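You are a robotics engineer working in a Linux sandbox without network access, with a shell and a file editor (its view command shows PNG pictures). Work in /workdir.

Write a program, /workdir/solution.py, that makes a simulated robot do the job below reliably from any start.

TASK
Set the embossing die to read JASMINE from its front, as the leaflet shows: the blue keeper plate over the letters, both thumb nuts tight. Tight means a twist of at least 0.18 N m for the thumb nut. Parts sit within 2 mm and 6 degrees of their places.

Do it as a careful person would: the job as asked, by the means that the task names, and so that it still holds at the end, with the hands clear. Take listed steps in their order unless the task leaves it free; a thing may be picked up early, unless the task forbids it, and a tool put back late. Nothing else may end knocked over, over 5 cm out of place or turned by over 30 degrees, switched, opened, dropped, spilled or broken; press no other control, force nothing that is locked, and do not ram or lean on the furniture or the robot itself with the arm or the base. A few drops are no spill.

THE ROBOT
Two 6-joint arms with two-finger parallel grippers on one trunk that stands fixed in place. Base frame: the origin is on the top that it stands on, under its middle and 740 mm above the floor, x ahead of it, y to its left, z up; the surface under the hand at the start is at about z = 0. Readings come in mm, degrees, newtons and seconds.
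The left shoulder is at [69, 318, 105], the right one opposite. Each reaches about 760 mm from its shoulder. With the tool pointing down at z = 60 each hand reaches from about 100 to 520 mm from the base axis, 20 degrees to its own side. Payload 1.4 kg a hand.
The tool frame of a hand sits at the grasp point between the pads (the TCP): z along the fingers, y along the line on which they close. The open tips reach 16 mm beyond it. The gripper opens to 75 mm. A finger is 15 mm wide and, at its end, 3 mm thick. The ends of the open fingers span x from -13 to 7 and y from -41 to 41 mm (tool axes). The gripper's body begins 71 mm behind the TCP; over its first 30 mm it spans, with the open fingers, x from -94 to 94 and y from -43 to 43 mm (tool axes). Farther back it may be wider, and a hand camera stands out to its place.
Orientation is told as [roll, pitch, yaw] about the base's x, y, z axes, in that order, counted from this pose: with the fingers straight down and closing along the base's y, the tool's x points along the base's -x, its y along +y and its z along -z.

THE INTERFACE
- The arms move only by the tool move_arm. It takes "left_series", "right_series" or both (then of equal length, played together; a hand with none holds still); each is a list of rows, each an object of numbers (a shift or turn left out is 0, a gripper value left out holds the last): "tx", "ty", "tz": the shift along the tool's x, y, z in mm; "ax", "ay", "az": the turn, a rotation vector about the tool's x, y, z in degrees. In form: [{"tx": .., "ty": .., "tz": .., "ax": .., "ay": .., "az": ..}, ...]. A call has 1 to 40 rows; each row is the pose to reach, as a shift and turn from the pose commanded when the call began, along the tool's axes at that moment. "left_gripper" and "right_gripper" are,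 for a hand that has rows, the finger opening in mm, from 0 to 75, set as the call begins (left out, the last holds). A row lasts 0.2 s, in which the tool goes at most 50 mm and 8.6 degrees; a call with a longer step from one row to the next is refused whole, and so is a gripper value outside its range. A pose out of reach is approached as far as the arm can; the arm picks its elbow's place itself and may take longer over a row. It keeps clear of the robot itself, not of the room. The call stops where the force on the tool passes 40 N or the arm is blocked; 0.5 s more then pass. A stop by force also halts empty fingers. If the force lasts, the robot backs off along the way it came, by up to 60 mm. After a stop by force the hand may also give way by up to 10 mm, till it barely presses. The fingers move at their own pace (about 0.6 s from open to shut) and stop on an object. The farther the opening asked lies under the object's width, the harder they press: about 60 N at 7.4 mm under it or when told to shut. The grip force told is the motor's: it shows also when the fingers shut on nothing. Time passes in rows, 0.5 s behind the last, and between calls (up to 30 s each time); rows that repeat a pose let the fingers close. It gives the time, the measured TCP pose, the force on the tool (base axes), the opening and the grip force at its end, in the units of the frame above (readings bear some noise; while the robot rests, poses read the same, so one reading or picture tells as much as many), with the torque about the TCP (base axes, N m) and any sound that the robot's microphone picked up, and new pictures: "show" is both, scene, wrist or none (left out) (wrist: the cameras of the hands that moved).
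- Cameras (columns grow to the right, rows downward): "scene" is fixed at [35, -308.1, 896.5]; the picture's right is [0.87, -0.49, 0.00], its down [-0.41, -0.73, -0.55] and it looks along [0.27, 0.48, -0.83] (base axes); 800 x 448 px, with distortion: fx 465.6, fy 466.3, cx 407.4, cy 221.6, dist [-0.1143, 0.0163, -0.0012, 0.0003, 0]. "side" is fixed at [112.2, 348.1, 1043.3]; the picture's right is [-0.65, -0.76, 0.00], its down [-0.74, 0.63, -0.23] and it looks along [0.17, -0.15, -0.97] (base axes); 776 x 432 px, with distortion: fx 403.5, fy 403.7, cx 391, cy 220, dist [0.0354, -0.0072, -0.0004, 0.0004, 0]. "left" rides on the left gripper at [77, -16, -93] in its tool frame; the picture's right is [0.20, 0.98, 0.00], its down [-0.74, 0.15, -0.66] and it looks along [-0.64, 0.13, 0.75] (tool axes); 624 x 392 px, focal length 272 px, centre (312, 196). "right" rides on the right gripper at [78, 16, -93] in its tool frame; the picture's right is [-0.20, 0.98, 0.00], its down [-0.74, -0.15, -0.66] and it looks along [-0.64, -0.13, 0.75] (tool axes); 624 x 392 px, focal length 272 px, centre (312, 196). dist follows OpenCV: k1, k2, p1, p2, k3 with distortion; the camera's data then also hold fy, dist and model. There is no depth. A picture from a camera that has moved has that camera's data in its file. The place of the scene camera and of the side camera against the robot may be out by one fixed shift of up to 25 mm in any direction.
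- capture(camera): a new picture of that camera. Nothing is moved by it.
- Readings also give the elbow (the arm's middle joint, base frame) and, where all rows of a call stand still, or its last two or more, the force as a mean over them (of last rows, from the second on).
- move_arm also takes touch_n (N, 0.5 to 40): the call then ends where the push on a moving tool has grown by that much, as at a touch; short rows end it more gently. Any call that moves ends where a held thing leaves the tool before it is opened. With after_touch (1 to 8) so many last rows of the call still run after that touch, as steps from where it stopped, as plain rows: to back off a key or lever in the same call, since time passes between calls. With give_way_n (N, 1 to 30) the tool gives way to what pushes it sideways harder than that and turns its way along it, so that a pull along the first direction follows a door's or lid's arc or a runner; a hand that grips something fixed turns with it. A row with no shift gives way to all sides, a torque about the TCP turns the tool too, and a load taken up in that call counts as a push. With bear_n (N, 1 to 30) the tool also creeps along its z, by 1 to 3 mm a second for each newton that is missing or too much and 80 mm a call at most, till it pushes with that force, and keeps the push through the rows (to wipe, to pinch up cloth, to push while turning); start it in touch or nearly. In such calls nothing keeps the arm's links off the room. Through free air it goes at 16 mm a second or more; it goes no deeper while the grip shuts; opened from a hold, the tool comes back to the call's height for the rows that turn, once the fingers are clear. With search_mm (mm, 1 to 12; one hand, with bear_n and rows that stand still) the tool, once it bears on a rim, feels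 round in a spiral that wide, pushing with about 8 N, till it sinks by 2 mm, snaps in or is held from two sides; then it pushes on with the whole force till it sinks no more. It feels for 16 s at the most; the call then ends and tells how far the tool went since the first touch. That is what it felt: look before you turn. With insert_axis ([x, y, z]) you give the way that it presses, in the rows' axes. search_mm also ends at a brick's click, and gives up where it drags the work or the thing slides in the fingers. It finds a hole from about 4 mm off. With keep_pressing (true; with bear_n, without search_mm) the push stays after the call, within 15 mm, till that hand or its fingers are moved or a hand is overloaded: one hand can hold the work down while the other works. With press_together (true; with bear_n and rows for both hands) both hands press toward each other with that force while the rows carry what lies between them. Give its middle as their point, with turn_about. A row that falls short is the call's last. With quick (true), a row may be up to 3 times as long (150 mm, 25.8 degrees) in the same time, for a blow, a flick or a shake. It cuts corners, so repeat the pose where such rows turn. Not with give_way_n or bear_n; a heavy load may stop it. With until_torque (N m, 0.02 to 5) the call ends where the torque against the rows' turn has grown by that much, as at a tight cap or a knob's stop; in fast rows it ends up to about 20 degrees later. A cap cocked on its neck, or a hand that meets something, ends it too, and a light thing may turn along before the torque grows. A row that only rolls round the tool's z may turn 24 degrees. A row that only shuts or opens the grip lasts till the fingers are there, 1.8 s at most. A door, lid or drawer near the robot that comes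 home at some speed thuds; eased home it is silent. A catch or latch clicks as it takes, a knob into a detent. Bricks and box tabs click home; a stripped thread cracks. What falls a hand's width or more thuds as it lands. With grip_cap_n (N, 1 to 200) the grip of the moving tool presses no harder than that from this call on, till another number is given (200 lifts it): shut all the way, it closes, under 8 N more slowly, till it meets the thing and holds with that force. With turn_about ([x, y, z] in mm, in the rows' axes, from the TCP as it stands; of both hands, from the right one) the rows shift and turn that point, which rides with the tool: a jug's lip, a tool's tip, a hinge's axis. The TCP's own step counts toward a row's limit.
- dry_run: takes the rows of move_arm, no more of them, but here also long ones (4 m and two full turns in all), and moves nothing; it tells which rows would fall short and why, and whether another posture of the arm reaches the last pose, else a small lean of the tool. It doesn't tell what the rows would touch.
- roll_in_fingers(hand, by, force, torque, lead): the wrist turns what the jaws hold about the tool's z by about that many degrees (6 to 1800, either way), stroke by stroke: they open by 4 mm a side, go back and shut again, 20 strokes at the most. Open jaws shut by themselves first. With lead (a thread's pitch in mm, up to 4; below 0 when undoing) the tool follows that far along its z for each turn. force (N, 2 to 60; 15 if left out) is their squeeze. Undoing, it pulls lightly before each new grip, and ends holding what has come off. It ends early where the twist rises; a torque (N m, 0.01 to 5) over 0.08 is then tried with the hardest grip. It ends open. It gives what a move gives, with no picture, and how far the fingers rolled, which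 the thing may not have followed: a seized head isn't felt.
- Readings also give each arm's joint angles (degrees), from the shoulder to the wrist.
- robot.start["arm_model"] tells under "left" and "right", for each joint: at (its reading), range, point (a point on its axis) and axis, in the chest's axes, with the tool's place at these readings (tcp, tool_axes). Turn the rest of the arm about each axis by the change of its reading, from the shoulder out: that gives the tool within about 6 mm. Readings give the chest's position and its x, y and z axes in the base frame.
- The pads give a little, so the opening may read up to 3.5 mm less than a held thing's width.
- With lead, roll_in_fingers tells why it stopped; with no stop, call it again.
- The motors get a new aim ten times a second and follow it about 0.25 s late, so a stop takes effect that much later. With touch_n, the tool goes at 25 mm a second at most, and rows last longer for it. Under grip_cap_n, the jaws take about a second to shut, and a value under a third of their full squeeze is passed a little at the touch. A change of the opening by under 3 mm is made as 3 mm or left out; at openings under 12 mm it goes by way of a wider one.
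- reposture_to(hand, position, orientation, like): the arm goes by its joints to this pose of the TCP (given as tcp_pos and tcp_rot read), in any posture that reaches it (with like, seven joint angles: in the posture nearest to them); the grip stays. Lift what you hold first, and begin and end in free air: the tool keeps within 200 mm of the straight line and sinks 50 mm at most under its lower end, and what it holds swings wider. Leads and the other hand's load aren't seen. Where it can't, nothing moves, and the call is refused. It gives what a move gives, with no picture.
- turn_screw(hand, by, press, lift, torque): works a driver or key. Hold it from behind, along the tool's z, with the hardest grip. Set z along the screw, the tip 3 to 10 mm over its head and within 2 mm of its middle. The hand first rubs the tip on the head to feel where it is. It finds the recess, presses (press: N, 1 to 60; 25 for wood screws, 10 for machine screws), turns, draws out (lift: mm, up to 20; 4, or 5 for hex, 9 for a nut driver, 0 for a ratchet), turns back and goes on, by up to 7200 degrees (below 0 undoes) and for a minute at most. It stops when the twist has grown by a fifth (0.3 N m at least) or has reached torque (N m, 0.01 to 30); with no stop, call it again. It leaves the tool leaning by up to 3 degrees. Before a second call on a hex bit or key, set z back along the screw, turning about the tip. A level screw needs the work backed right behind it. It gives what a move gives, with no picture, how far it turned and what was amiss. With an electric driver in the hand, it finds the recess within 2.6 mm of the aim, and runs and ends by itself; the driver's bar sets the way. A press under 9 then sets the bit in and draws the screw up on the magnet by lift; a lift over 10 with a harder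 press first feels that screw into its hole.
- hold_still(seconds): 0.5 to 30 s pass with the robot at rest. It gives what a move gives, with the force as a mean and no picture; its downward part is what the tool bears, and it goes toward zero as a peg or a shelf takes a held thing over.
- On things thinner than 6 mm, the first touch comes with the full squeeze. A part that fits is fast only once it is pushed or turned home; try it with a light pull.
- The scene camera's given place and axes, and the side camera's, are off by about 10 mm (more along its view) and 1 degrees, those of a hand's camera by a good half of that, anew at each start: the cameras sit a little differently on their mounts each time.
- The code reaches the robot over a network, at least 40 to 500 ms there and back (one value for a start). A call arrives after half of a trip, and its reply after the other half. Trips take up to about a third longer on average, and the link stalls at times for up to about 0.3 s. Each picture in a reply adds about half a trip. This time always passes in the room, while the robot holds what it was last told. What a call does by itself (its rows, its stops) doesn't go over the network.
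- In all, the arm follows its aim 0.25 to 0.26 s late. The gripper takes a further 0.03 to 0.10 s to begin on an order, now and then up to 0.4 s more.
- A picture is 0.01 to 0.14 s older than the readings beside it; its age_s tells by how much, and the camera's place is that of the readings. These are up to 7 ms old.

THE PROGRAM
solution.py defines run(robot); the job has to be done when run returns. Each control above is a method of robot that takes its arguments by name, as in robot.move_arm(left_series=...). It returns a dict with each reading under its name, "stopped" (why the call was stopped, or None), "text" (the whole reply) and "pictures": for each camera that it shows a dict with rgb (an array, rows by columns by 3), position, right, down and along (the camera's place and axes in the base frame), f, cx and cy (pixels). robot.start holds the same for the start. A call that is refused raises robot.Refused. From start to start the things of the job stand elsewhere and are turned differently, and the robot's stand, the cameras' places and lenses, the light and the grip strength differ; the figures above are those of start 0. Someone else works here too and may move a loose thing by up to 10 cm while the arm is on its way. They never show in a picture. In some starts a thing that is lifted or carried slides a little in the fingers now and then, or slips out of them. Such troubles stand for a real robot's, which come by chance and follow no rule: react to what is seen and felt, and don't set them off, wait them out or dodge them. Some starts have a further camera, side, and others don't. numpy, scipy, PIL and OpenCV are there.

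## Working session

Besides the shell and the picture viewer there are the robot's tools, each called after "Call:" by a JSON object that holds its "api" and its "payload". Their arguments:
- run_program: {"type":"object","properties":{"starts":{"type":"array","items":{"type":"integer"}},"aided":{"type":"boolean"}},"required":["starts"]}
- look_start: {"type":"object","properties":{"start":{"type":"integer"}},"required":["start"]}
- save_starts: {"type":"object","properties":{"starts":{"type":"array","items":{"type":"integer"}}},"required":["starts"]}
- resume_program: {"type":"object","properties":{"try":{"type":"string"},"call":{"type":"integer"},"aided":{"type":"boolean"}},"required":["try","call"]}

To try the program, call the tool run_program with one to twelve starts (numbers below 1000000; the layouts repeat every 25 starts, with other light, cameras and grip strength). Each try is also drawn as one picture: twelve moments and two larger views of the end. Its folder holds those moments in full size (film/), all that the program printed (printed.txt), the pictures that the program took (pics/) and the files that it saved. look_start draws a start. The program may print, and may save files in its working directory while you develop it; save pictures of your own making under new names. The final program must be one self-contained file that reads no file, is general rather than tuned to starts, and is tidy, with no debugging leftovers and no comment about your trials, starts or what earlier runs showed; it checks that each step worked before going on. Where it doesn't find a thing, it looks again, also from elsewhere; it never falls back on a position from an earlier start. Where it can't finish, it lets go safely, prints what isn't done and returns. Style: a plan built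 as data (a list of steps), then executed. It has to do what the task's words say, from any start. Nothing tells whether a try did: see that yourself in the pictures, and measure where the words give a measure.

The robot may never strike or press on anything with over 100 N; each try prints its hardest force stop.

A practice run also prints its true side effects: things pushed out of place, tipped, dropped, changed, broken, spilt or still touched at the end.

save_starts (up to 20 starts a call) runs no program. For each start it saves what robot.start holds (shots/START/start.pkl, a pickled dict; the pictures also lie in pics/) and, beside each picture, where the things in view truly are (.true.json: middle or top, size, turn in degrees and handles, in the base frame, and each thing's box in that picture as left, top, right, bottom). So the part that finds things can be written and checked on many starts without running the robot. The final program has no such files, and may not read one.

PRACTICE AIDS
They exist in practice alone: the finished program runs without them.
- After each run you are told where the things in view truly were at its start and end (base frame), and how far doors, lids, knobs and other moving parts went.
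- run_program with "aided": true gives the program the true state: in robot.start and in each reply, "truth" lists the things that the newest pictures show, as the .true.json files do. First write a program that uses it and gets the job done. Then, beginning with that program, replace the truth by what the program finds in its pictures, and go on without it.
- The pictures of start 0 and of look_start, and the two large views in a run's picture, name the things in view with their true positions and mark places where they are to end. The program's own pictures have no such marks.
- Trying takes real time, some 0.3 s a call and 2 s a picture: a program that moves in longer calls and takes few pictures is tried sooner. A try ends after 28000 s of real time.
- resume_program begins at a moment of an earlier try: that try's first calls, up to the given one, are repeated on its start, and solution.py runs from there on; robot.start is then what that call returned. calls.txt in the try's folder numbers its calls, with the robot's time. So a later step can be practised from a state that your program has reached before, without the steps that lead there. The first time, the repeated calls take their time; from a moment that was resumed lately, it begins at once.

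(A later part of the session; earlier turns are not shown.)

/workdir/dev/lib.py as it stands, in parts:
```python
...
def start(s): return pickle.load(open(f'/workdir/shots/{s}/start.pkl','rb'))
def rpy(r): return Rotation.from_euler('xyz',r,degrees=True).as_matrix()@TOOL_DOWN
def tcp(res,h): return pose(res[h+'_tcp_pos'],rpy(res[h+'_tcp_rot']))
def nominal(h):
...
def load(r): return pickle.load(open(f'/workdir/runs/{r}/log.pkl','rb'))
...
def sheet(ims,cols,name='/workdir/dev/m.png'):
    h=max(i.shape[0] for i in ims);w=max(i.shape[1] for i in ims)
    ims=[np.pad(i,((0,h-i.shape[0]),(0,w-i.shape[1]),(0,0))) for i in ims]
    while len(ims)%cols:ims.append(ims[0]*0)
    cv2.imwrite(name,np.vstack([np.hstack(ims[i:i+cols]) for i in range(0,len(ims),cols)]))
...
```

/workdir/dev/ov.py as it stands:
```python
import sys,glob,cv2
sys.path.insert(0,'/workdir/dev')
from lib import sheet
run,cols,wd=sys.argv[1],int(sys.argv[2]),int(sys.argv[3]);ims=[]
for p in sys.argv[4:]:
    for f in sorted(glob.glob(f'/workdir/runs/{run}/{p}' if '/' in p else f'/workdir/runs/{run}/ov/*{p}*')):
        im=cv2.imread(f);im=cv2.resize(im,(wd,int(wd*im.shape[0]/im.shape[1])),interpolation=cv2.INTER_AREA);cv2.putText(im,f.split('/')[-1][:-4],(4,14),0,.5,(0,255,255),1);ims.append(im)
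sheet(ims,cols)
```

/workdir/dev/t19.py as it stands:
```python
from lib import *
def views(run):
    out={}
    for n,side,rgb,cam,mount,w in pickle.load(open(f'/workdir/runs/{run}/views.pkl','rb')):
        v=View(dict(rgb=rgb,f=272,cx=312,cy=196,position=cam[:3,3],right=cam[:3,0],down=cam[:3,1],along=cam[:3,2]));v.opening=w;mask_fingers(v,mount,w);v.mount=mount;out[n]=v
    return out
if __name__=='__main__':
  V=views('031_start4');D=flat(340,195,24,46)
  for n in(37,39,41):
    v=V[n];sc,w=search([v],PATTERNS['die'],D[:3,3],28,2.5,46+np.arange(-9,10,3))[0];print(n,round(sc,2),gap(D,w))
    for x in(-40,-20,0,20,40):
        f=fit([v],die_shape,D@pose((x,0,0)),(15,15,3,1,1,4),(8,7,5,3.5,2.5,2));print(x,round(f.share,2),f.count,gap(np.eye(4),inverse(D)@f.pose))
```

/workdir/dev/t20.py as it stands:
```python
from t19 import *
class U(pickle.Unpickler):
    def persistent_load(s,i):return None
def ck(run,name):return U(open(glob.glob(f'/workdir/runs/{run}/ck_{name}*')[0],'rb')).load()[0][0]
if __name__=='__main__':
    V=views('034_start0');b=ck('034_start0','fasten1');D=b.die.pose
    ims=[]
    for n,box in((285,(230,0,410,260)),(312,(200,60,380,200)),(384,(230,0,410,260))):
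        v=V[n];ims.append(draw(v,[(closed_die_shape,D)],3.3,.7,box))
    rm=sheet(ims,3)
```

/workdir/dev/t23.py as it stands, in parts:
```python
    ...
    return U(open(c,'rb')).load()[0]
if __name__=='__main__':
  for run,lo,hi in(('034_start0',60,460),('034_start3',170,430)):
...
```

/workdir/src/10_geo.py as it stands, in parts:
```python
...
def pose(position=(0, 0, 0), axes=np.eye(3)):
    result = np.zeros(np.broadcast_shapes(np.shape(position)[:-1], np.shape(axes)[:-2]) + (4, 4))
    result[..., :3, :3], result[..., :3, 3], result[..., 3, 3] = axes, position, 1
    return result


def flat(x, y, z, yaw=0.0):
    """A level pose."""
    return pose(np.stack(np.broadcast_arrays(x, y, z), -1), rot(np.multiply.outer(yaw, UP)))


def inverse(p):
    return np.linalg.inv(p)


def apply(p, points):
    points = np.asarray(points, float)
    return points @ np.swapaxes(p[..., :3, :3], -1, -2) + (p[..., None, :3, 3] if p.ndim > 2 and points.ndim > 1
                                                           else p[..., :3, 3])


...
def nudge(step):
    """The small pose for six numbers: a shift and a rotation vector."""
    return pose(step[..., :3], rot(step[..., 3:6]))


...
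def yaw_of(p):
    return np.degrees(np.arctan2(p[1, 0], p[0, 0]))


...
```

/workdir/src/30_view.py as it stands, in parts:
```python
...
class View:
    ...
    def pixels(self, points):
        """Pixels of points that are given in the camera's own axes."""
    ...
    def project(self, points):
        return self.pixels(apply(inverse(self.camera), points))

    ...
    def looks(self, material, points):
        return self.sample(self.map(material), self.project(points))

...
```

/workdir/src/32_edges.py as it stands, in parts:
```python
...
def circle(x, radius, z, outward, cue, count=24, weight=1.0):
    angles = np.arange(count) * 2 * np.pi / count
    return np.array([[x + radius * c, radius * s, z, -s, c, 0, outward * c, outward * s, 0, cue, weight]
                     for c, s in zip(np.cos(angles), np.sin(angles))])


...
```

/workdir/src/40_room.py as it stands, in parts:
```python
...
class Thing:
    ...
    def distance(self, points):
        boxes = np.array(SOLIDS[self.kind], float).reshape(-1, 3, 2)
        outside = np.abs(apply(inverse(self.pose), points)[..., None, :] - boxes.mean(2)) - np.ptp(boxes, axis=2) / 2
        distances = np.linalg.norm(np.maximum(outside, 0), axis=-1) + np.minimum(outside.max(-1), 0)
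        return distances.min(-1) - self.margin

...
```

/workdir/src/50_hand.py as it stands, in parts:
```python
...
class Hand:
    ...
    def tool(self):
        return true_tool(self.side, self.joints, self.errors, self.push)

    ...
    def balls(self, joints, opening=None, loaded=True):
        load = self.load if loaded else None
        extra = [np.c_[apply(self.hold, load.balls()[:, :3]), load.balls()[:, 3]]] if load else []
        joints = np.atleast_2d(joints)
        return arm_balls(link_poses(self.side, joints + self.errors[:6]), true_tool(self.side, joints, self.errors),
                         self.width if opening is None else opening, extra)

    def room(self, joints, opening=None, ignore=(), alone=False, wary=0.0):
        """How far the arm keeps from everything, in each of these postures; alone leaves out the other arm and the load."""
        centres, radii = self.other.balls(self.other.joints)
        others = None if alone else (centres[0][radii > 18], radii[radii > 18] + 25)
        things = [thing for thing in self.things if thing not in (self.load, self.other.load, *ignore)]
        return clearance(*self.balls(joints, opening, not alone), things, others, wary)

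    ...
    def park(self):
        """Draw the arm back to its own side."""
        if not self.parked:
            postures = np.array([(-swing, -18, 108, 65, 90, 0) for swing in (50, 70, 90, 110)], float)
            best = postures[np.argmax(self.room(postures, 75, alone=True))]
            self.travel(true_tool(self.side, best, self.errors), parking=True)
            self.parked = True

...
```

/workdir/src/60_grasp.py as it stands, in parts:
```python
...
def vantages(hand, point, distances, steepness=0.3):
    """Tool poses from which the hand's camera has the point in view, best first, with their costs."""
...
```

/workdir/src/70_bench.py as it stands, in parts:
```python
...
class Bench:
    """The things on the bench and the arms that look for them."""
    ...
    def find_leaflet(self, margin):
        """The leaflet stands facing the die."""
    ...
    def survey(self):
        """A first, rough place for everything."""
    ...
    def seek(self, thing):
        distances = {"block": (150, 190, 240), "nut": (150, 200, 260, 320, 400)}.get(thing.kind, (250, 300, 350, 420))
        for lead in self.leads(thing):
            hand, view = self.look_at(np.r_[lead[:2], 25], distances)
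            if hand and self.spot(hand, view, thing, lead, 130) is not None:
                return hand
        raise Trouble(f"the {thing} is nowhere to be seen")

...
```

```bash
cd /workdir
python3 dev/sumry.py 036 | cut -c1-900; for s in 47 35; do grep -v "play \|tray \[" runs/036_start$s/out.txt | grep -B5 -A8 "STOPPED" | cut -c1-170; done
```

```text
036_start26 0s  |0 front !!0 the left arm finds no free way !!0 the left arm finds no free way !!0 the left arm finds no free way !!0 the left arm finds no free way !!0 the left arm finds no free way !!0 the left arm finds no free way |0 hands !!0 the left arm finds no free way !!0 the left arm finds no free way !!0 the left arm finds no free way !!0 the left arm finds no free way !!0 the left arm finds no free way !!0 the left arm finds no free way NOT DONE: find the die and its front; fi
036_start33 1607s  |0 front |41 nuts |54 parts r66> r66> l66> |114 E r35+ |132 N r8> r30 !!155 the right arm cannot reach that far r30~+ |188 I r30~+ |208 M r24+ |234 S r24~~-+ |262 A r16+ |277 J r16+ |298 word |300 plate r24~+ |326 1 r0+ [right 235 0] h6.89 h5.37 h2.77 h0.63T h-1.5TT |414 2 r45+ [right 85 45] h7.15 h10.8d? h13.3 h8.82 h10.1 h3.37d? h9.82 h1.45d? hNone h-0.1T h-0.0TT |603 hands
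036_start35 898s  |0 front |41 nuts |53 parts l44> r66> |93 J l8+ |111 A l16+ |129 S l16+ |149 M l16~~-~~-+ |192 I l24+ |208 N l24 !!225 stopped in row 5 (left hand): the held thing left the tool; the commanded pose is now the mea !!225 the left arm was stopped: stopped in row 5 (left hand): the held thing left the tool; the commanded pose is now the measured one?????????? !!254 the right arm finds no free way?????????? !!281 the right arm finds no free way?????????? !!310 the right arm finds no free way?????????? !!337 the right arm finds no free way?????????? !!364 the right arm finds no free way |364 hands NOT DONE: set the letter N; set the lett
036_start39 1070s  |0 front |46 nuts |59 parts |59 E l8+ |79 N l16?? l16?? l16?+ |117 I l8+ |133 M l24~~+ |152 S l8+ |169 A l8+ |184 J l8+ |199 word |201 plate l24~~-~+ |231 1 l0~+ [left 240 0] h7.23 h4.33 h2.02 h-0.4T h-0.6TT |321 2 l0+ [left 240 0] h7.76 h3.90 h0.97 h-1.4T h-0.5TT |403 hands
036_start41 266s  |0 front |53 nuts !!61 the right arm finds no free way !!69 the right arm finds no free way !!77 the right arm finds no free way !!85 the right arm finds no free way !!93 the right arm finds no free way !!101 the right arm finds no free way |101 hands NOT DONE: find the letters, the plate an
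036_start47 1029s  |0 front |44 nuts |57 parts |57 E l24 !!66 stopped in row 7 (left hand): the held thing left the tool; the commanded pose is now the mea !!66 the left arm was stopped: stopped in row 7 (left hand): the held thing left the tool; the commanded pose is now the measured one??????????????????????? !!129 the left arm finds no free way??????????????????????? !!190 the left arm finds no free way??????????????????????? !!253 the left arm finds no free way??????????????????????? !!314 the left arm finds no free way??????????????????????? !!375 the left arm finds no free way |375 hands NOT DONE: set the letter E; set the lett
[57|163s] done: fetch the far parts
[57|163s] ===== set the letter E
[57|163s] move letter E left cost 2.4 tilt 24 final
[59|174s] spot l letter E 20 [-5.2   3.07 -0.04  0.79  0.29 -1.75] 0.83 111 [578. 440.   4.] -147 ([578.0, 413.0, 19.0], -149.0, 0)
[63|182s] again [ 0.43 -0.91  0.06 -0.03 -0.05  0.06] 0.76 81
[66|189s] STOPPED move_arm stopped in row 7 (left hand): the held thing left the tool; the commanded pose is now the measured one
[66|189s] trouble with 'set the letter E': the left arm was stopped: stopped in row 7 (left hand): the held thing left the tool; the commanded pose is now the measured on
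[70|196s] spot l letter E 130 NONE None [576. 306.   0.] -140 ([609.0, 265.0, 11.0], -151.0, 100)
[75|207s] spot l letter E 130 NONE None [576. 306.   0.] -140 ([609.0, 265.0, 11.0], -151.0, 100)
[77|210s] spot l letter E 130 NONE None [576. 306.   0.] -140 ([609.0, 265.0, 11.0], -151.0, 100)
[79|214s] spot l letter E 130 NONE None [576. 306.   0.] -140 ([609.0, 265.0, 11.0], -151.0, 100)
[81|218s] spot l letter E 130 NONE None [576. 306.   0.] -140 ([609.0, 265.0, 11.0], -151.0, 100)
[83|222s] spot l letter E 130 NONE None [576. 306.   0.] -140 ([609.0, 265.0, 11.0], -151.0, 100)
[85|226s] spot l letter E 130 NONE None [576. 306.   0.] -140 ([609.0, 265.0, 11.0], -151.0, 100)
[208|507s] ===== set the letter N
[208|507s] move letter N left cost 3.1 tilt 24 final
[210|511s] spot l letter N 20 [ 1.43  6.    2.71 -0.5   0.9   0.32] 0.90 118 [154.  54.   4.] 23 ([155.0, 50.0, 19.0], 22.0, 0)
[217|518s] again [-1.29 -0.06  0.03 -0.02  0.08  0.03] 0.85 110
[221|522s] again [0.92 0.03 0.51 0.08 0.08 0.19] 0.86 113
[225|529s] STOPPED move_arm stopped in row 5 (left hand): the held thing left the tool; the commanded pose is now the measured one
[225|529s] trouble with 'set the letter N': the left arm was stopped: stopped in row 5 (left hand): the held thing left the tool; the commanded pose is now the measured o
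[229|533s] spot l letter N 130 NONE None [223.  11.   0.] 17 ([176.0, 52.0, 15.0], 19.0, 100)
[234|554s] spot l letter N 130 NONE None [223.  11.   0.] 17 ([176.0, 52.0, 15.0], 19.0, 100)
[236|559s] spot l letter N 130 NONE None [223.  11.   0.] 17 ([176.0, 52.0, 15.0], 19.0, 100)
[238|563s] spot l letter N 130 NONE None [223.  11.   0.] 17 ([176.0, 52.0, 15.0], 19.0, 100)
[240|567s] spot l letter N 130 NONE 0.12 15 [223.  11.   0.] 17 ([176.0, 52.0, 15.0], 19.0, 100)
[242|571s] spot l letter N 130 NONE None [223.  11.   0.] 17 ([176.0, 52.0, 15.0], 19.0, 100)
[247|576s] spot l letter N 130 NONE 0.35 36 [223.  11.   0.] 17 ([176.0, 52.0, 15.0], 19.0, 100)
```

```bash
cd /workdir && ls shots | sort -n | tr '\n' ' '; grep -v "play \|tray \[" runs/036_start41/out.txt | awk -F'[[|]' '$2>=44 && $2<=70' | cut -c1-200; cat runs/036_start26/out.txt | head -5 | cut -c1-200; ls runs/036_start26 runs/036_start26/pics
```

```text
0 1 2 3 4 5 6 7 8 9 10 11 12 13 14 15 16 17 18 19 20 21 22 23 24 [45|82s] spot r die 70 [-1.27  0.53 -0.18  0.01 -0.1  -0.84] 0.79 511 [170. 158.  24.] 46 
[47|90s] spot r die 70 [ 0.23  2.27 -0.13 -0.62 -0.78  0.3 ] 0.87 562 [170. 160.  24.] 47 
[49|97s] spot r die 28 [-0.62 -1.31  0.05  0.14 -0.01 -0.49] 0.77 455 [169. 159.  24.] 46 
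[51|101s] spot r die 28 [-0.26 -0.55 -0.08  0.21  0.05  0.08] 0.76 482 [169. 158.  24.] 46 
[53|107s] spot r die 28 [ 0.07  1.73  0.58 -0.11  0.1  -0.05] 0.81 532 [169. 160.  24.] 46 
[53|107s] front 1 {1: np.float32(0.54270303), -1: 0}
[53|107s] done: find the die and its front
[53|107s] ===== find the letters, the plate and the nuts
[56|121s] spot l tray 130 [-12.5  -5.    0.    0.    0.    0. ] None [448. 335.   0.] 36 ([456.0, 328.0, 7.0], -145.0, 0)
[60|128s] leaflet [(array([386.,  36.]), -123)] ([444.0, 7.0, 133.0], -137.0, 0, [0.0, 265.0])
[61|133s] trouble with 'find the letters, the plate and the nuts': the right arm finds no free way
[64|145s] spot l tray 130 [2.5 0.  0.  0.  0.  4. ] None [450. 335.   0.] 40 ([456.0, 328.0, 7.0], -145.0, 0)
[68|152s] leaflet [(array([386.,  36.]), -123)] ([444.0, 7.0, 133.0], -137.0, 0, [0.0, 265.0])
[69|158s] trouble with 'find the letters, the plate and the nuts': the right arm finds no free way
[0|0s] ===== find the die and its front
[0|0s] leaflet [(array([482., 356.]), 6)] ([470.0, 371.0, 133.0], 2.0, 0, [0.0, 265.0])
[0|0s] trouble with 'find the die and its front': the left arm finds no free way
[0|0s] leaflet [(array([482., 356.]), 6)] ([470.0, 371.0, 133.0], 2.0, 0, [0.0, 265.0])
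[0|0s] trouble with 'find the die and its front': the left arm finds no free way
runs/036_start26:
ck_clearhands_0.pkl
ck_findfront_0.pkl
film
film.png
log.pkl
out.txt
pics
printed.txt
solution.py

runs/036_start26/pics:
000_left.json
000_left.png
000_right.json
000_right.png
000_scene.json
000_scene.png
000_side.json
000_side.png
```

Call:
{"api": "save_starts", "payload": {"starts": [26,27,30,32,37,40,41,42,45,51,52,53,55,57,58,60,62,65,66,67]}}

```text
shots/26: start.pkl, pics/000_scene.true.json, pics/000_right.true.json, pics/000_left.true.json, pics/000_side.true.json
shots/27: start.pkl, pics/000_scene.true.json, pics/000_right.true.json, pics/000_left.true.json, pics/000_side.true.json
shots/30: start.pkl, pics/000_scene.true.json, pics/000_right.true.json, pics/000_left.true.json, pics/000_side.true.json
shots/32: start.pkl, pics/000_scene.true.json, pics/000_right.true.json, pics/000_left.true.json, pics/000_side.true.json
shots/37: start.pkl, pics/000_scene.true.json, pics/000_right.true.json, pics/000_left.true.json, pics/000_side.true.json
shots/40: start.pkl, pics/000_scene.true.json, pics/000_right.true.json, pics/000_left.true.json, pics/000_side.true.json
shots/41: start.pkl, pics/000_scene.true.json, pics/000_right.true.json, pics/000_left.true.json, pics/000_side.true.json
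shots/42: start.pkl, pics/000_scene.true.json, pics/000_right.true.json, pics/000_left.true.json, pics/000_side.true.json
shots/45: start.pkl, pics/000_scene.true.json, pics/000_right.true.json, pics/000_left.true.json, pics/000_side.true.json
shots/51: start.pkl, pics/000_scene.true.json, pics/000_right.true.json, pics/000_left.true.json, pics/000_side.true.json
shots/52: start.pkl, pics/000_scene.true.json, pics/000_right.true.json, pics/000_left.true.json, pics/000_side.true.json
shots/53: start.pkl, pics/000_scene.true.json, pics/000_right.true.json, pics/000_left.true.json, pics/000_side.true.json
shots/55: start.pkl, pics/000_scene.true.json, pics/000_right.true.json, pics/000_left.true.json, pics/000_side.true.json
shots/57: start.pkl, pics/000_scene.true.json, pics/000_right.true.json, pics/000_left.true.json, pics/000_side.true.json
shots/58: start.pkl, pics/000_scene.true.json, pics/000_right.true.json, pics/000_left.true.json, pics/000_side.true.json
shots/60: start.pkl, pics/000_scene.true.json, pics/000_right.true.json, pics/000_left.true.json, pics/000_side.true.json
shots/62: start.pkl, pics/000_scene.true.json, pics/000_right.true.json, pics/000_left.true.json, pics/000_side.true.json
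shots/65: start.pkl, pics/000_scene.true.json, pics/000_right.true.json, pics/000_left.true.json, pics/000_side.true.json
shots/66: start.pkl, pics/000_scene.true.json, pics/000_right.true.json, pics/000_left.true.json, pics/000_side.true.json
shots/67: start.pkl, pics/000_scene.true.json, pics/000_right.true.json, pics/000_left.true.json, pics/000_side.true.json
```

```bash
cd /workdir/dev && nproc && cat > t30.py <<'EOF'
# first moves of the survey on saved starts, with a perfect fake robot
from lib import *
import lib
from multiprocessing import Pool
class Done(BaseException):pass
class Fake:
    class Refused(Exception):pass
    def __init__(s,st):s.start=st;s.r={k:v for k,v in st.items()};s.r.update(stopped=None,text='');s.n=0
    def put(s,h,T):
        s.r=dict(s.r);s.r[h+'_tcp_pos']=T[:3,3];s.r[h+'_tcp_rot']=Rotation.from_matrix(T[:3,:3]@TOOL_DOWN).as_euler('xyz',degrees=True)
    def move_arm(s,**k):
        s.n+=1
        if k.get('show'):raise Done
        for h in SIDES:
            if h+'_series' in k:
                w=k[h+'_series'][-1];s.put(h,tcp(s.r,h)@nudge(np.array([w[c] for c in('tx','ty','tz','ax','ay','az')])))
        return s.r
    def reposture_to(s,**k):return s.r
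    def capture(s,camera):return s.r
def one(n):
    r=Fake(start(n));b=Bench(r);o=''
    try:
        b.survey();o=' '.join(f'{h.side[0]} {h.tool[:3,3].round()} room {h.room(h.joints)[0]:.0f}' for h in b.hands)
        for h in b.hands:h.park()
        b.seek(b.die)
    except Done:return f'{n} ok {r.n} {o}'
    except Trouble as e:return f'{n} FAIL {e} {o}'
if __name__=='__main__':
    S=list(map(int,sys.argv[1:])) or sorted(int(d.split('/')[-1]) for d in glob.glob('/workdir/shots/*'))
    with Pool(3) as p:
        for l in p.imap(one,S):
            if 'FAIL' in l or '-' in ''.join(w[:1] for w in l.split('room ')[1:]) or len(S)<9:print(l,flush=True)
EOF
time OMP_NUM_THREADS=1 python3 t30.py
```

```text
2
2 ok 5 l [388. 220. 118.] room -7 r [ 396. -296.  124.] room 53
3 ok 5 l [386. 221. 144.] room -20 r [ 399. -296.  120.] room 53
4 ok 5 l [159. 540. 124.] room 53 r [ 378. -407.  130.] room -18
5 ok 5 l [396. 296. 136.] room -48 r [ 398. -296.  121.] room 53
6 ok 5 l [186. 622. 114.] room 53 r [ 398. -296.  124.] room -62
7 ok 5 l [388. 221. 122.] room -20 r [ 398. -296.  127.] room 53
8 ok 5 l [387. 221. 125.] room -34 r [ 398. -296.  120.] room 53
10 ok 5 l [388. 221. 118.] room -17 r [ 397. -296.  122.] room 53
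11 ok 5 l [189. 629. 113.] room 53 r [ 398. -296.  121.] room -42
12 ok 5 l [390. 220. 148.] room -34 r [ 397. -296.  121.] room 53
15 FAIL the left arm finds no free way l [388. 221. 124.] room -5 r [ 397. -296.  121.] room 53
17 ok 5 l [388. 221. 125.] room -51 r [ 397. -296.  120.] room 53
19 ok 5 l [160. 542. 127.] room 53 r [ 399. -296.  127.] room -56
20 ok 5 l [296. 378. 129.] room -79 r [ 398. -296.  121.] room 53
22 ok 5 l [160. 541. 126.] room 53 r [ 399. -300.  129.] room -88
23 ok 5 l [189. 629. 113.] room 53 r [ 398. -299.  124.] room -73
26 FAIL the left arm finds no free way l [388. 221. 124.] room -2 r [ 397. -296.  121.] room 53
30 ok 5 l [396. 296. 136.] room -41 r [ 397. -296.  121.] room 53
32 ok 5 l [389. 221. 122.] room -68 r [ 398. -296.  127.] room 53
37 ok 5 l [389. 221. 149.] room -27 r [ 397. -296.  121.] room 53
40 ok 5 l [388. 221. 125.] room -40 r [ 397. -296.  121.] room 53
41 ok 5 l [397. 296. 115.] room 37 r [ 397. -296.  121.] room -12
42 ok 5 l [389. 221. 125.] room -51 r [ 397. -296.  121.] room 53
45 ok 5 l [295. 379. 126.] room -45 r [ 397. -296.  120.] room 53
51 FAIL the left arm finds no free way l [388. 220. 124.] room 21 r [ 397. -296.  121.] room 53
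53 ok 5 l [386. 221. 144.] room -26 r [ 399. -296.  120.] room 53
55 ok 5 l [396. 296. 136.] room -41 r [ 398. -296.  121.] room 53
57 ok 5 l [389. 221. 121.] room -41 r [ 399. -296.  127.] room 53
58 ok 5 l [387. 221. 125.] room -21 r [ 398. -296.  120.] room 53
62 ok 5 l [390. 220. 148.] room -40 r [ 397. -296.  121.] room 53
65 FAIL the left arm finds no free way l [388. 221. 125.] room -10 r [ 397. -296.  121.] room 53
67 ok 5 l [388. 221. 126.] room -44 r [ 397. -296.  121.] room 53
real	1m18.345s
user	2m32.415s
sys	0m1.475s
```

```bash
cd /workdir && rm -f dev/m.png; python3 dev/ov.py 036_start41 2 800 pics/000_scene.png 'pics/0[56]*_scene.png' ../036_start26/pics/000_scene.png ../036_start26/pics/000_side.png; ls runs/036_start41/pics | grep -c side
```

```text
4
```

View /workdir/dev/m.png

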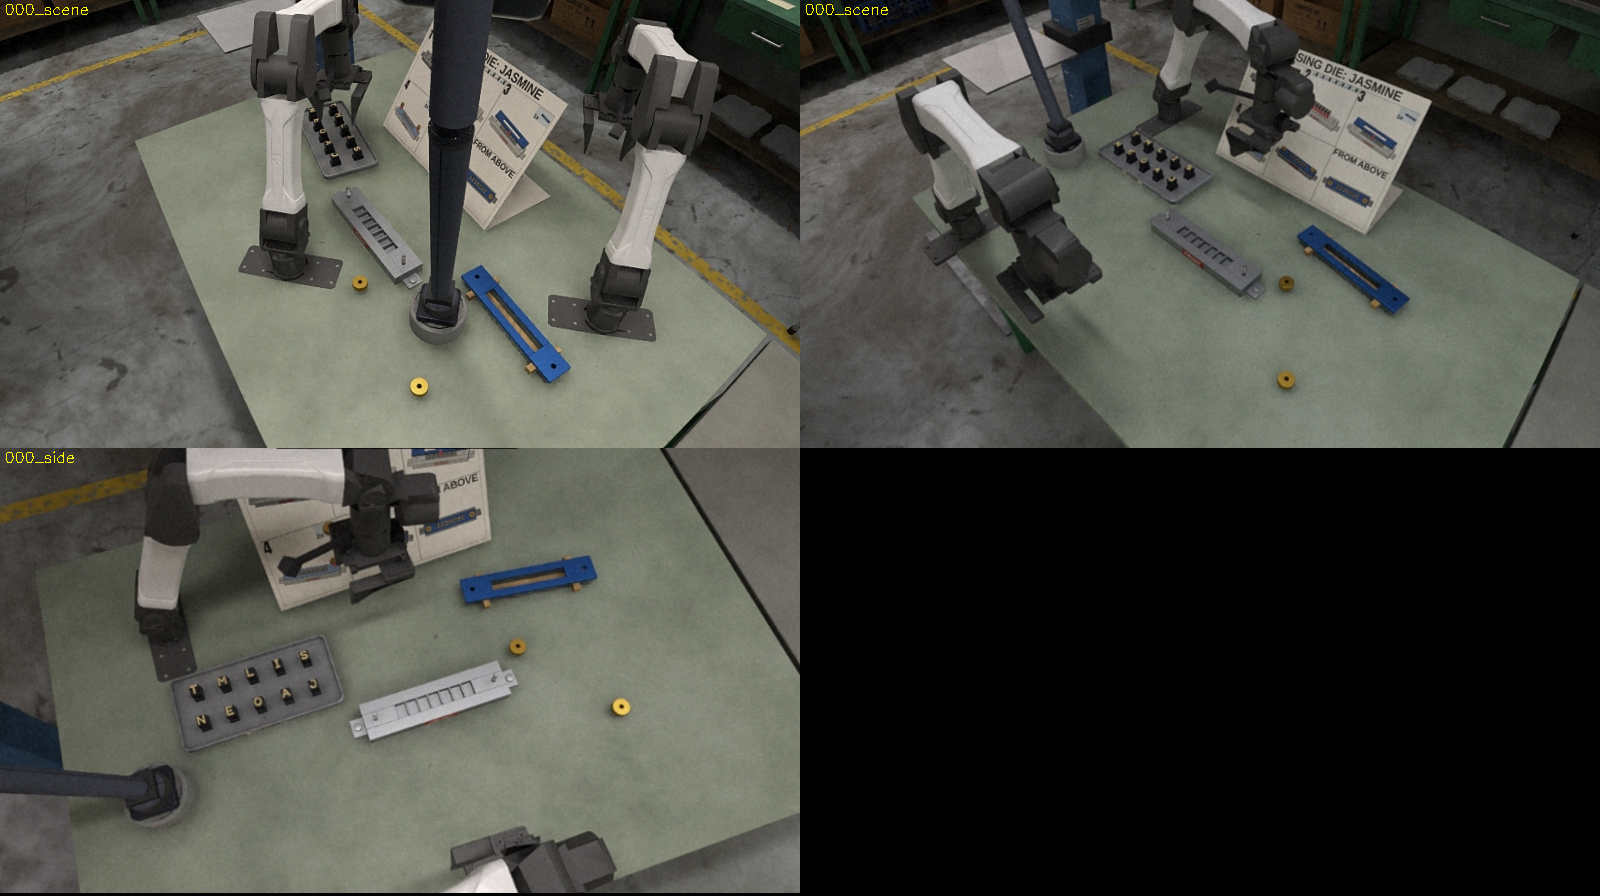

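```bash
cd /workdir/dev && cat > t31.py <<'EOF'
from t30 import *
from t20 import ck
def why(h,q):
    c,r=h.balls(q);o={t.kind:round(float((t.distance(c[0])-r).min())) for t in h.things if t.kind in('leaflet','pole','die','tray','plate')}
    return o,round(h.room(q)[0])
for n in (51,26):
    r=Fake(start(n));b=Bench(r);b.survey();h=b.hands[0]
    print(n,[(t.kind,t.pose[:2,3],round(yaw_of(t.pose))) for t in b.things[1:]]);print(h.joints,why(h,h.joints))
    for s in(50,70,90,110):print(s,why(h,np.array((-s,-18,108,65,90,0.))))
    for s in range(0,-60,-10):print(s,why(h,np.array((s,-18,108,65,90,0.))),why(h,np.array((s,-25,135,60,90,0.))))
b=ck('036_start41','clearhands');print([(t.kind,t.pose[:2,3],round(yaw_of(t.pose)),t.margin) for t in b.things if t.kind!='block'])
h=b.hands[1];print(h.joints,why(h,h.joints));p=b.all('plate')[0].pose[:3,3]
T,c=vantages(h,np.r_[p[:2],25],(250,300,350,420))
for t in T[:4]:print(h.aim(t),t[:3,3],why(h,h.aim(t)))
EOF
python3 t31.py
```

```text
51 [('die', array([475.,  40.]), 0), ('tray', array([195., 145.]), 0), ('plate', array([725., 195.]), 172), ('leaflet', array([482., 380.]), 0)]
[11.95 24.97 74.4  81.28 89.66 11.85] ({'pole': 206, 'die': 87, 'tray': 21, 'plate': 144, 'leaflet': 29}, 21)
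50 ({'pole': 173, 'die': 271, 'tray': 35, 'plate': 396, 'leaflet': -58}, -58)
70 ({'pole': 163, 'die': 278, 'tray': 38, 'plate': 450, 'leaflet': 21}, 21)
90 ({'pole': 162, 'die': 283, 'tray': 38, 'plate': 457, 'leaflet': 100}, 38)
110 ({'pole': 170, 'die': 287, 'tray': 38, 'plate': 463, 'leaflet': 110}, 38)
0 ({'pole': 211, 'die': 187, 'tray': 24, 'plate': 275, 'leaflet': -18}, -18) ({'pole': 211, 'die': 162, 'tray': 13, 'plate': 278, 'leaflet': -48}, -48)
-10 ({'pole': 209, 'die': 223, 'tray': 26, 'plate': 279, 'leaflet': -54}, -54) ({'pole': 204, 'die': 191, 'tray': 26, 'plate': 279, 'leaflet': -76}, -76)
-20 ({'pole': 199, 'die': 261, 'tray': 29, 'plate': 296, 'leaflet': -79}, -79) ({'pole': 189, 'die': 222, 'tray': 29, 'plate': 290, 'leaflet': -60}, -60)
-30 ({'pole': 189, 'die': 265, 'tray': 31, 'plate': 322, 'leaflet': -65}, -65) ({'pole': 174, 'die': 248, 'tray': 31, 'plate': 310, 'leaflet': -64}, -64)
-40 ({'pole': 180, 'die': 268, 'tray': 33, 'plate': 357, 'leaflet': -79}, -79) ({'pole': 161, 'die': 268, 'tray': 33, 'plate': 338, 'leaflet': -66}, -66)
-50 ({'pole': 173, 'die': 271, 'tray': 35, 'plate': 396, 'leaflet': -58}, -58) ({'pole': 150, 'die': 271, 'tray': 35, 'plate': 372, 'leaflet': -44}, -44)
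26 [('die', array([480.,  35.]), 0), ('tray', array([190., 150.]), 0), ('plate', array([725., 205.]), 172), ('leaflet', array([482., 356.]), 6)]
[11.91 24.88 74.48 81.28 89.66 11.81] ({'pole': 206, 'die': 91, 'tray': 18, 'plate': 146, 'leaflet': -2}, -2)
50 ({'pole': 173, 'die': 278, 'tray': 31, 'plate': 391, 'leaflet': -41}, -41)
70 ({'pole': 163, 'die': 285, 'tray': 34, 'plate': 448, 'leaflet': 38}, 34)
90 ({'pole': 162, 'die': 290, 'tray': 35, 'plate': 455, 'leaflet': 101}, 35)
110 ({'pole': 170, 'die': 294, 'tray': 34, 'plate': 462, 'leaflet': 104}, 34)
0 ({'pole': 211, 'die': 192, 'tray': 20, 'plate': 274, 'leaflet': -55}, -55) ({'pole': 211, 'die': 167, 'tray': 9, 'plate': 277, 'leaflet': -80}, -80)
-10 ({'pole': 209, 'die': 228, 'tray': 23, 'plate': 277, 'leaflet': -79}, -79) ({'pole': 204, 'die': 197, 'tray': 23, 'plate': 277, 'leaflet': -80}, -80)
-20 ({'pole': 199, 'die': 266, 'tray': 25, 'plate': 293, 'leaflet': -75}, -75) ({'pole': 189, 'die': 228, 'tray': 25, 'plate': 287, 'leaflet': -75}, -75)
-30 ({'pole': 189, 'die': 272, 'tray': 27, 'plate': 318, 'leaflet': -78}, -78) ({'pole': 174, 'die': 254, 'tray': 27, 'plate': 307, 'leaflet': -80}, -80)
-40 ({'pole': 180, 'die': 275, 'tray': 29, 'plate': 352, 'leaflet': -72}, -72) ({'pole': 161, 'die': 275, 'tray': 29, 'plate': 334, 'leaflet': -73}, -73)
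-50 ({'pole': 173, 'die': 278, 'tray': 31, 'plate': 391, 'leaflet': -41}, -41) ({'pole': 150, 'die': 278, 'tray': 31, 'plate': 367, 'leaflet': -52}, -52)
[('pole', array([0., 0.]), 0, 0.0), ('die', array([169.03, 159.79]), -134, 0), ('tray', array([450., 335.]), 36, 0), ('plate', array([  10., -130.]), 44, 50), ('leaflet', array([386.,  36.]), -123, 20)]
[-50.15 -17.87 108.1   65.08  89.85  -0.32] ({'pole': 175, 'die': 316, 'tray': 551, 'plate': 73, 'leaflet': 187}, 53)
[ 94.8  -22.5  123.96  73.92  77.07 106.39] [ -38.49 -100.18  134.37] ({'pole': 23, 'die': 179, 'tray': 431, 'plate': 42, 'leaflet': 172}, 23)
[ 95.47 -19.55 122.03  76.49  76.11  91.66] [ -44.56 -113.75  134.37] ({'pole': 29, 'die': 180, 'tray': 435, 'plate': 42, 'leaflet': 173}, 29)
[ 96.69 -16.81 120.16  79.19  76.06  77.43] [ -46.9  -128.42  134.37] ({'pole': 22, 'die': 179, 'tray': 444, 'plate': 42, 'leaflet': 173}, 22)
[ 113.89  -26.1   125.97   80.11  105.1  -100.29] [  65.37 -116.79  134.37] ({'pole': 49, 'die': 162, 'tray': 437, 'plate': 40, 'leaflet': 136}, 40)
```

```bash
cd /workdir && grep -H "leaflet \[" runs/03[3-6]*/out.txt | sed -E 's/runs.//; s/.out.txt//; s/array//; s/, 0, \[0.0, 26.*//' | uniq -f1 | cut -c1-120; cat > dev/t32.py <<'EOF'
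from t20 import *
b=ck('036_start41','clearhands');T=flat(444,7,0,-137)@pose((0,-25,0));L=b.all('leaflet')[0].pose
vs=[*b.views.values(),*b.close_views];ims=[]
for v in vs:
    im=cv2.cvtColor((255*np.clip(v.map('paper')+.35,0,1)).astype(np.uint8),cv2.COLOR_GRAY2BGR)//2+v.rgb[...,::-1].astype(np.uint8)//2
    for P,c in((T,(0,255,0)),(L,(0,0,255))):
        pts=np.vstack([p for m,w,p in PATTERNS['leaflet'][:5]])
        for u in v.project(apply(P,pts)):cv2.circle(im,(int(u[0]),int(u[1])),2,c,-1)
    print([round(float(sum(w*v.looks(m,apply(P,p)).mean() for m,w,p in PATTERNS['leaflet'])),2) for P in(T,L)])
    ims.append(cv2.resize(im,(560,330)))
sheet(ims,3)
EOF
cd dev; rm -f m.png; python3 t32.py
```

```text
033_start0:[0|0s] leaflet [(([634.,  92.]), -90)] None
033_start0:[48|128s] leaflet [(([666., 100.]), -93)] ([679.0, 97.0, 133.0], -91.0
033_start3:[0|0s] leaflet [(([578., 316.]), 0)] ([555.0, 333.0, 133.0], -1.0
033_start3:[6|15s] leaflet [(([562., 324.]), 0)] ([555.0, 333.0, 133.0], -1.0
033_start3:[47|129s] leaflet [(([562., 300.]), -3)] ([555.0, 333.0, 133.0], -1.0
034_start0:[0|0s] leaflet [(([634.,  92.]), -90)] None
034_start0:[48|124s] leaflet [(([666., 100.]), -93)] ([679.0, 97.0, 133.0], -91.0
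034_start3:[0|0s] leaflet [(([578., 316.]), 0)] ([555.0, 333.0, 133.0], -1.0
034_start3:[6|15s] leaflet [(([562., 324.]), 0)] ([555.0, 333.0, 133.0], -1.0
034_start3:[47|126s] leaflet [(([554., 300.]), -3)] ([555.0, 333.0, 133.0], -1.0
035_start3:[0|0s] leaflet [(([578., 316.]), 0)] ([555.0, 333.0, 133.0], -1.0
035_start3:[6|15s] leaflet [(([562., 324.]), 0)] ([555.0, 333.0, 133.0], -1.0
035_start3:[49|123s] leaflet [(([554., 300.]), -3)] ([555.0, 333.0, 133.0], -1.0
035_start4:[0|0s] leaflet [(([482., -84.]), -132)] ([497.0, -101.0, 133.0], -130.0
035_start4:[51|146s] leaflet [(([ 482., -100.]), -129)] ([497.0, -101.0, 133.0], -130.0
036_start26:[0|0s] leaflet [(([482., 356.]), 6)] ([470.0, 371.0, 133.0], 2.0
036_start33:[0|0s] leaflet [(([562., 316.]), -6)] ([552.0, 311.0, 133.0], -5.0
036_start33:[6|15s] leaflet [(([554., 316.]), -6)] ([552.0, 311.0, 133.0], -5.0
036_start33:[47|122s] leaflet [(([538., 284.]), -6)] ([552.0, 311.0, 133.0], -5.0
036_start35:[0|0s] leaflet [(([490., 356.]), -6)] ([489.0, 360.0, 133.0], -6.0
036_start35:[6|16s] leaflet [(([474., 356.]), -6)] ([489.0, 360.0, 133.0], -6.0
036_start35:[47|129s] leaflet [(([482., 348.]), -3)] ([489.0, 360.0, 133.0], -6.0
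036_start39:[0|0s] leaflet [(([642., 204.]), -90)] None
036_start39:[6|10s] leaflet [(([642., 212.]), -90)] None
036_start39:[53|113s] leaflet [(([674., 236.]), -90)] ([671.0, 194.0, 133.0], -92.0
036_start41:[0|0s] leaflet [(([450.,  36.]), -129)] ([444.0, 7.0, 133.0], -137.0
036_start41:[6|10s] leaflet [(([442.,  28.]), -129)] ([444.0, 7.0, 133.0], -137.0
036_start41:[60|128s] leaflet [(([386.,  36.]), -123)] ([444.0, 7.0, 133.0], -137.0
036_start47:[0|0s] leaflet [(([490., -68.]), -138)] ([508.0, -89.0, 133.0], -135.0
036_start47:[6|12s] leaflet [(([490., -68.]), -135)] ([508.0, -89.0, 133.0], -135.0
036_start47:[51|144s] leaflet [(([514., -52.]), -132)] ([508.0, -89.0, 133.0], -135.0
[0.26, 0.25]
[0.45, 0.29]
[0.05, 0.15]
[0.05, 0.15]
[0.05, 0.15]
[0.0, 0.08]
[0.0, 0.0]
[0.18, 0.14]
```

View /workdir/dev/m.png

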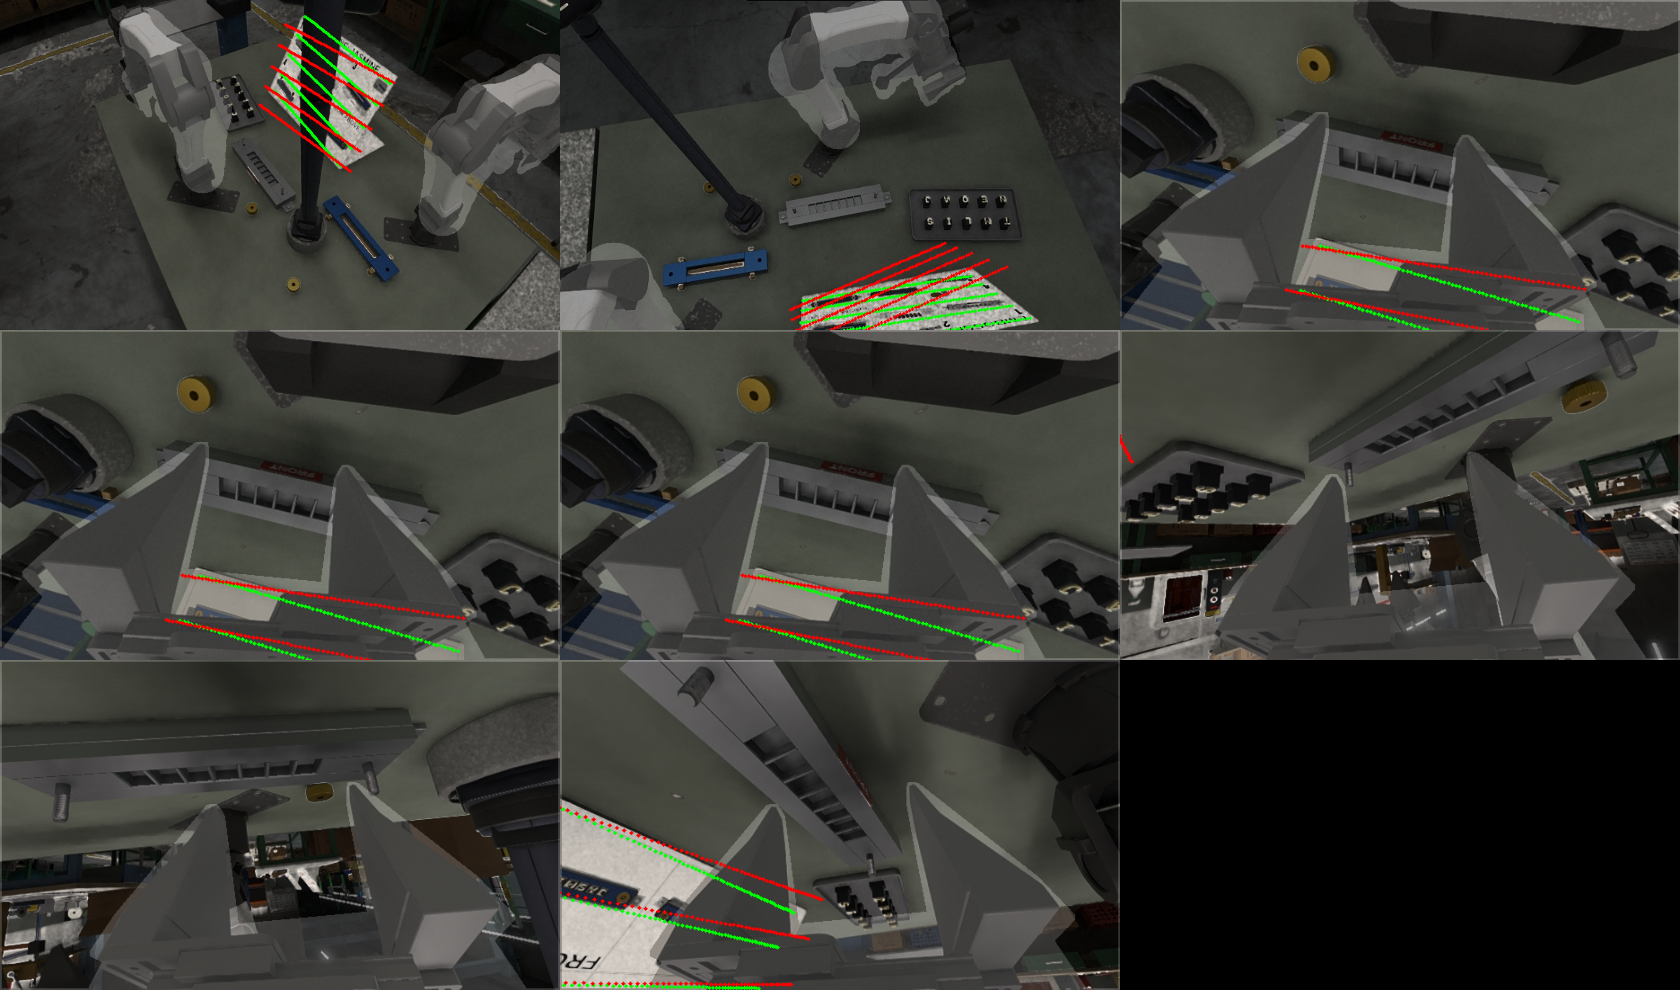

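```bash
cd /workdir/dev && cat > t33.py <<'EOF'
from t20 import *
import copy
L=pickle.load(open('layouts.pkl','rb'))
for run in ('034_start0','035_start3','035_start4','036_start33','036_start35','036_start39','036_start41','036_start47'):
    n=int(run.split('start')[1]);b=ck(run,'fetch' if n!=41 else 'clear');d=L[n%25]['die'];M=b.die.pose@inverse(flat(d[0],d[1],24,d[2]))
    import re
    m=re.findall(r'leaflet .*\(\[([-\d.]+), ([-\d.]+), 133.0\], ([-\d.]+)',open(f'../runs/{run}/out.txt').read())[-1];x,y,a=map(float,m)
    T=M@flat(x,y,0,a)@pose((0,-25,0));o=[]
    def err():
        E=inverse(T)@b.all('leaflet')[0].pose;o.append(f'({E[0,3]:.0f},{E[1,3]:.0f},{yaw_of(E):.0f})')
    err();cv=b.close_views;b.close_views=[];b.find_leaflet(20);err()
    for v in b.views.values():
        c=apply(inverse(v.camera),np.outer(np.arange(0,900,15),UP));v.maps={}
        for p,s in zip(v.pixels(c),v.focal[0]*34/np.maximum(c[:,2],100)):cv2.circle(v.clear,(int(p[0]),int(p[1])),int(s),0,-1)
    b.find_leaflet(20);err()
    print(run,len(b.views),*o,gap(np.eye(4),M)[[0,1,5]])
EOF
python3 t33.py
```

```text
034_start0 2 (6,11,-3) (6,11,0) (6,11,0) [1.96 2.52 0.56]
035_start3 2 (-21,11,1) (-13,11,1) (-13,11,1) [ 6.97  5.13 -2.56]
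035_start4 2 (14,15,-0) (3,17,-0) (3,17,-0) [-0.27 -2.83  1.04]
036_start33 2 (-12,5,-0) (-12,5,-0) (-12,5,-0) [-4.18 -0.41 -0.78]
036_start35 2 (-4,3,2) (4,4,-1) (4,4,-1) [3.13 3.73 0.7 ]
036_start39 2 (-49,20,2) (-0,14,-1) (-0,14,-1) [ 5.04 -3.9  -0.24]
036_start41 2 (24,-31,13) (1,3,4) (1,3,1) [-1.66 -3.73  1.17]
036_start47 2 (-5,4,1) (0,9,-2) (0,9,-2) [15.6   4.02  1.62]
```

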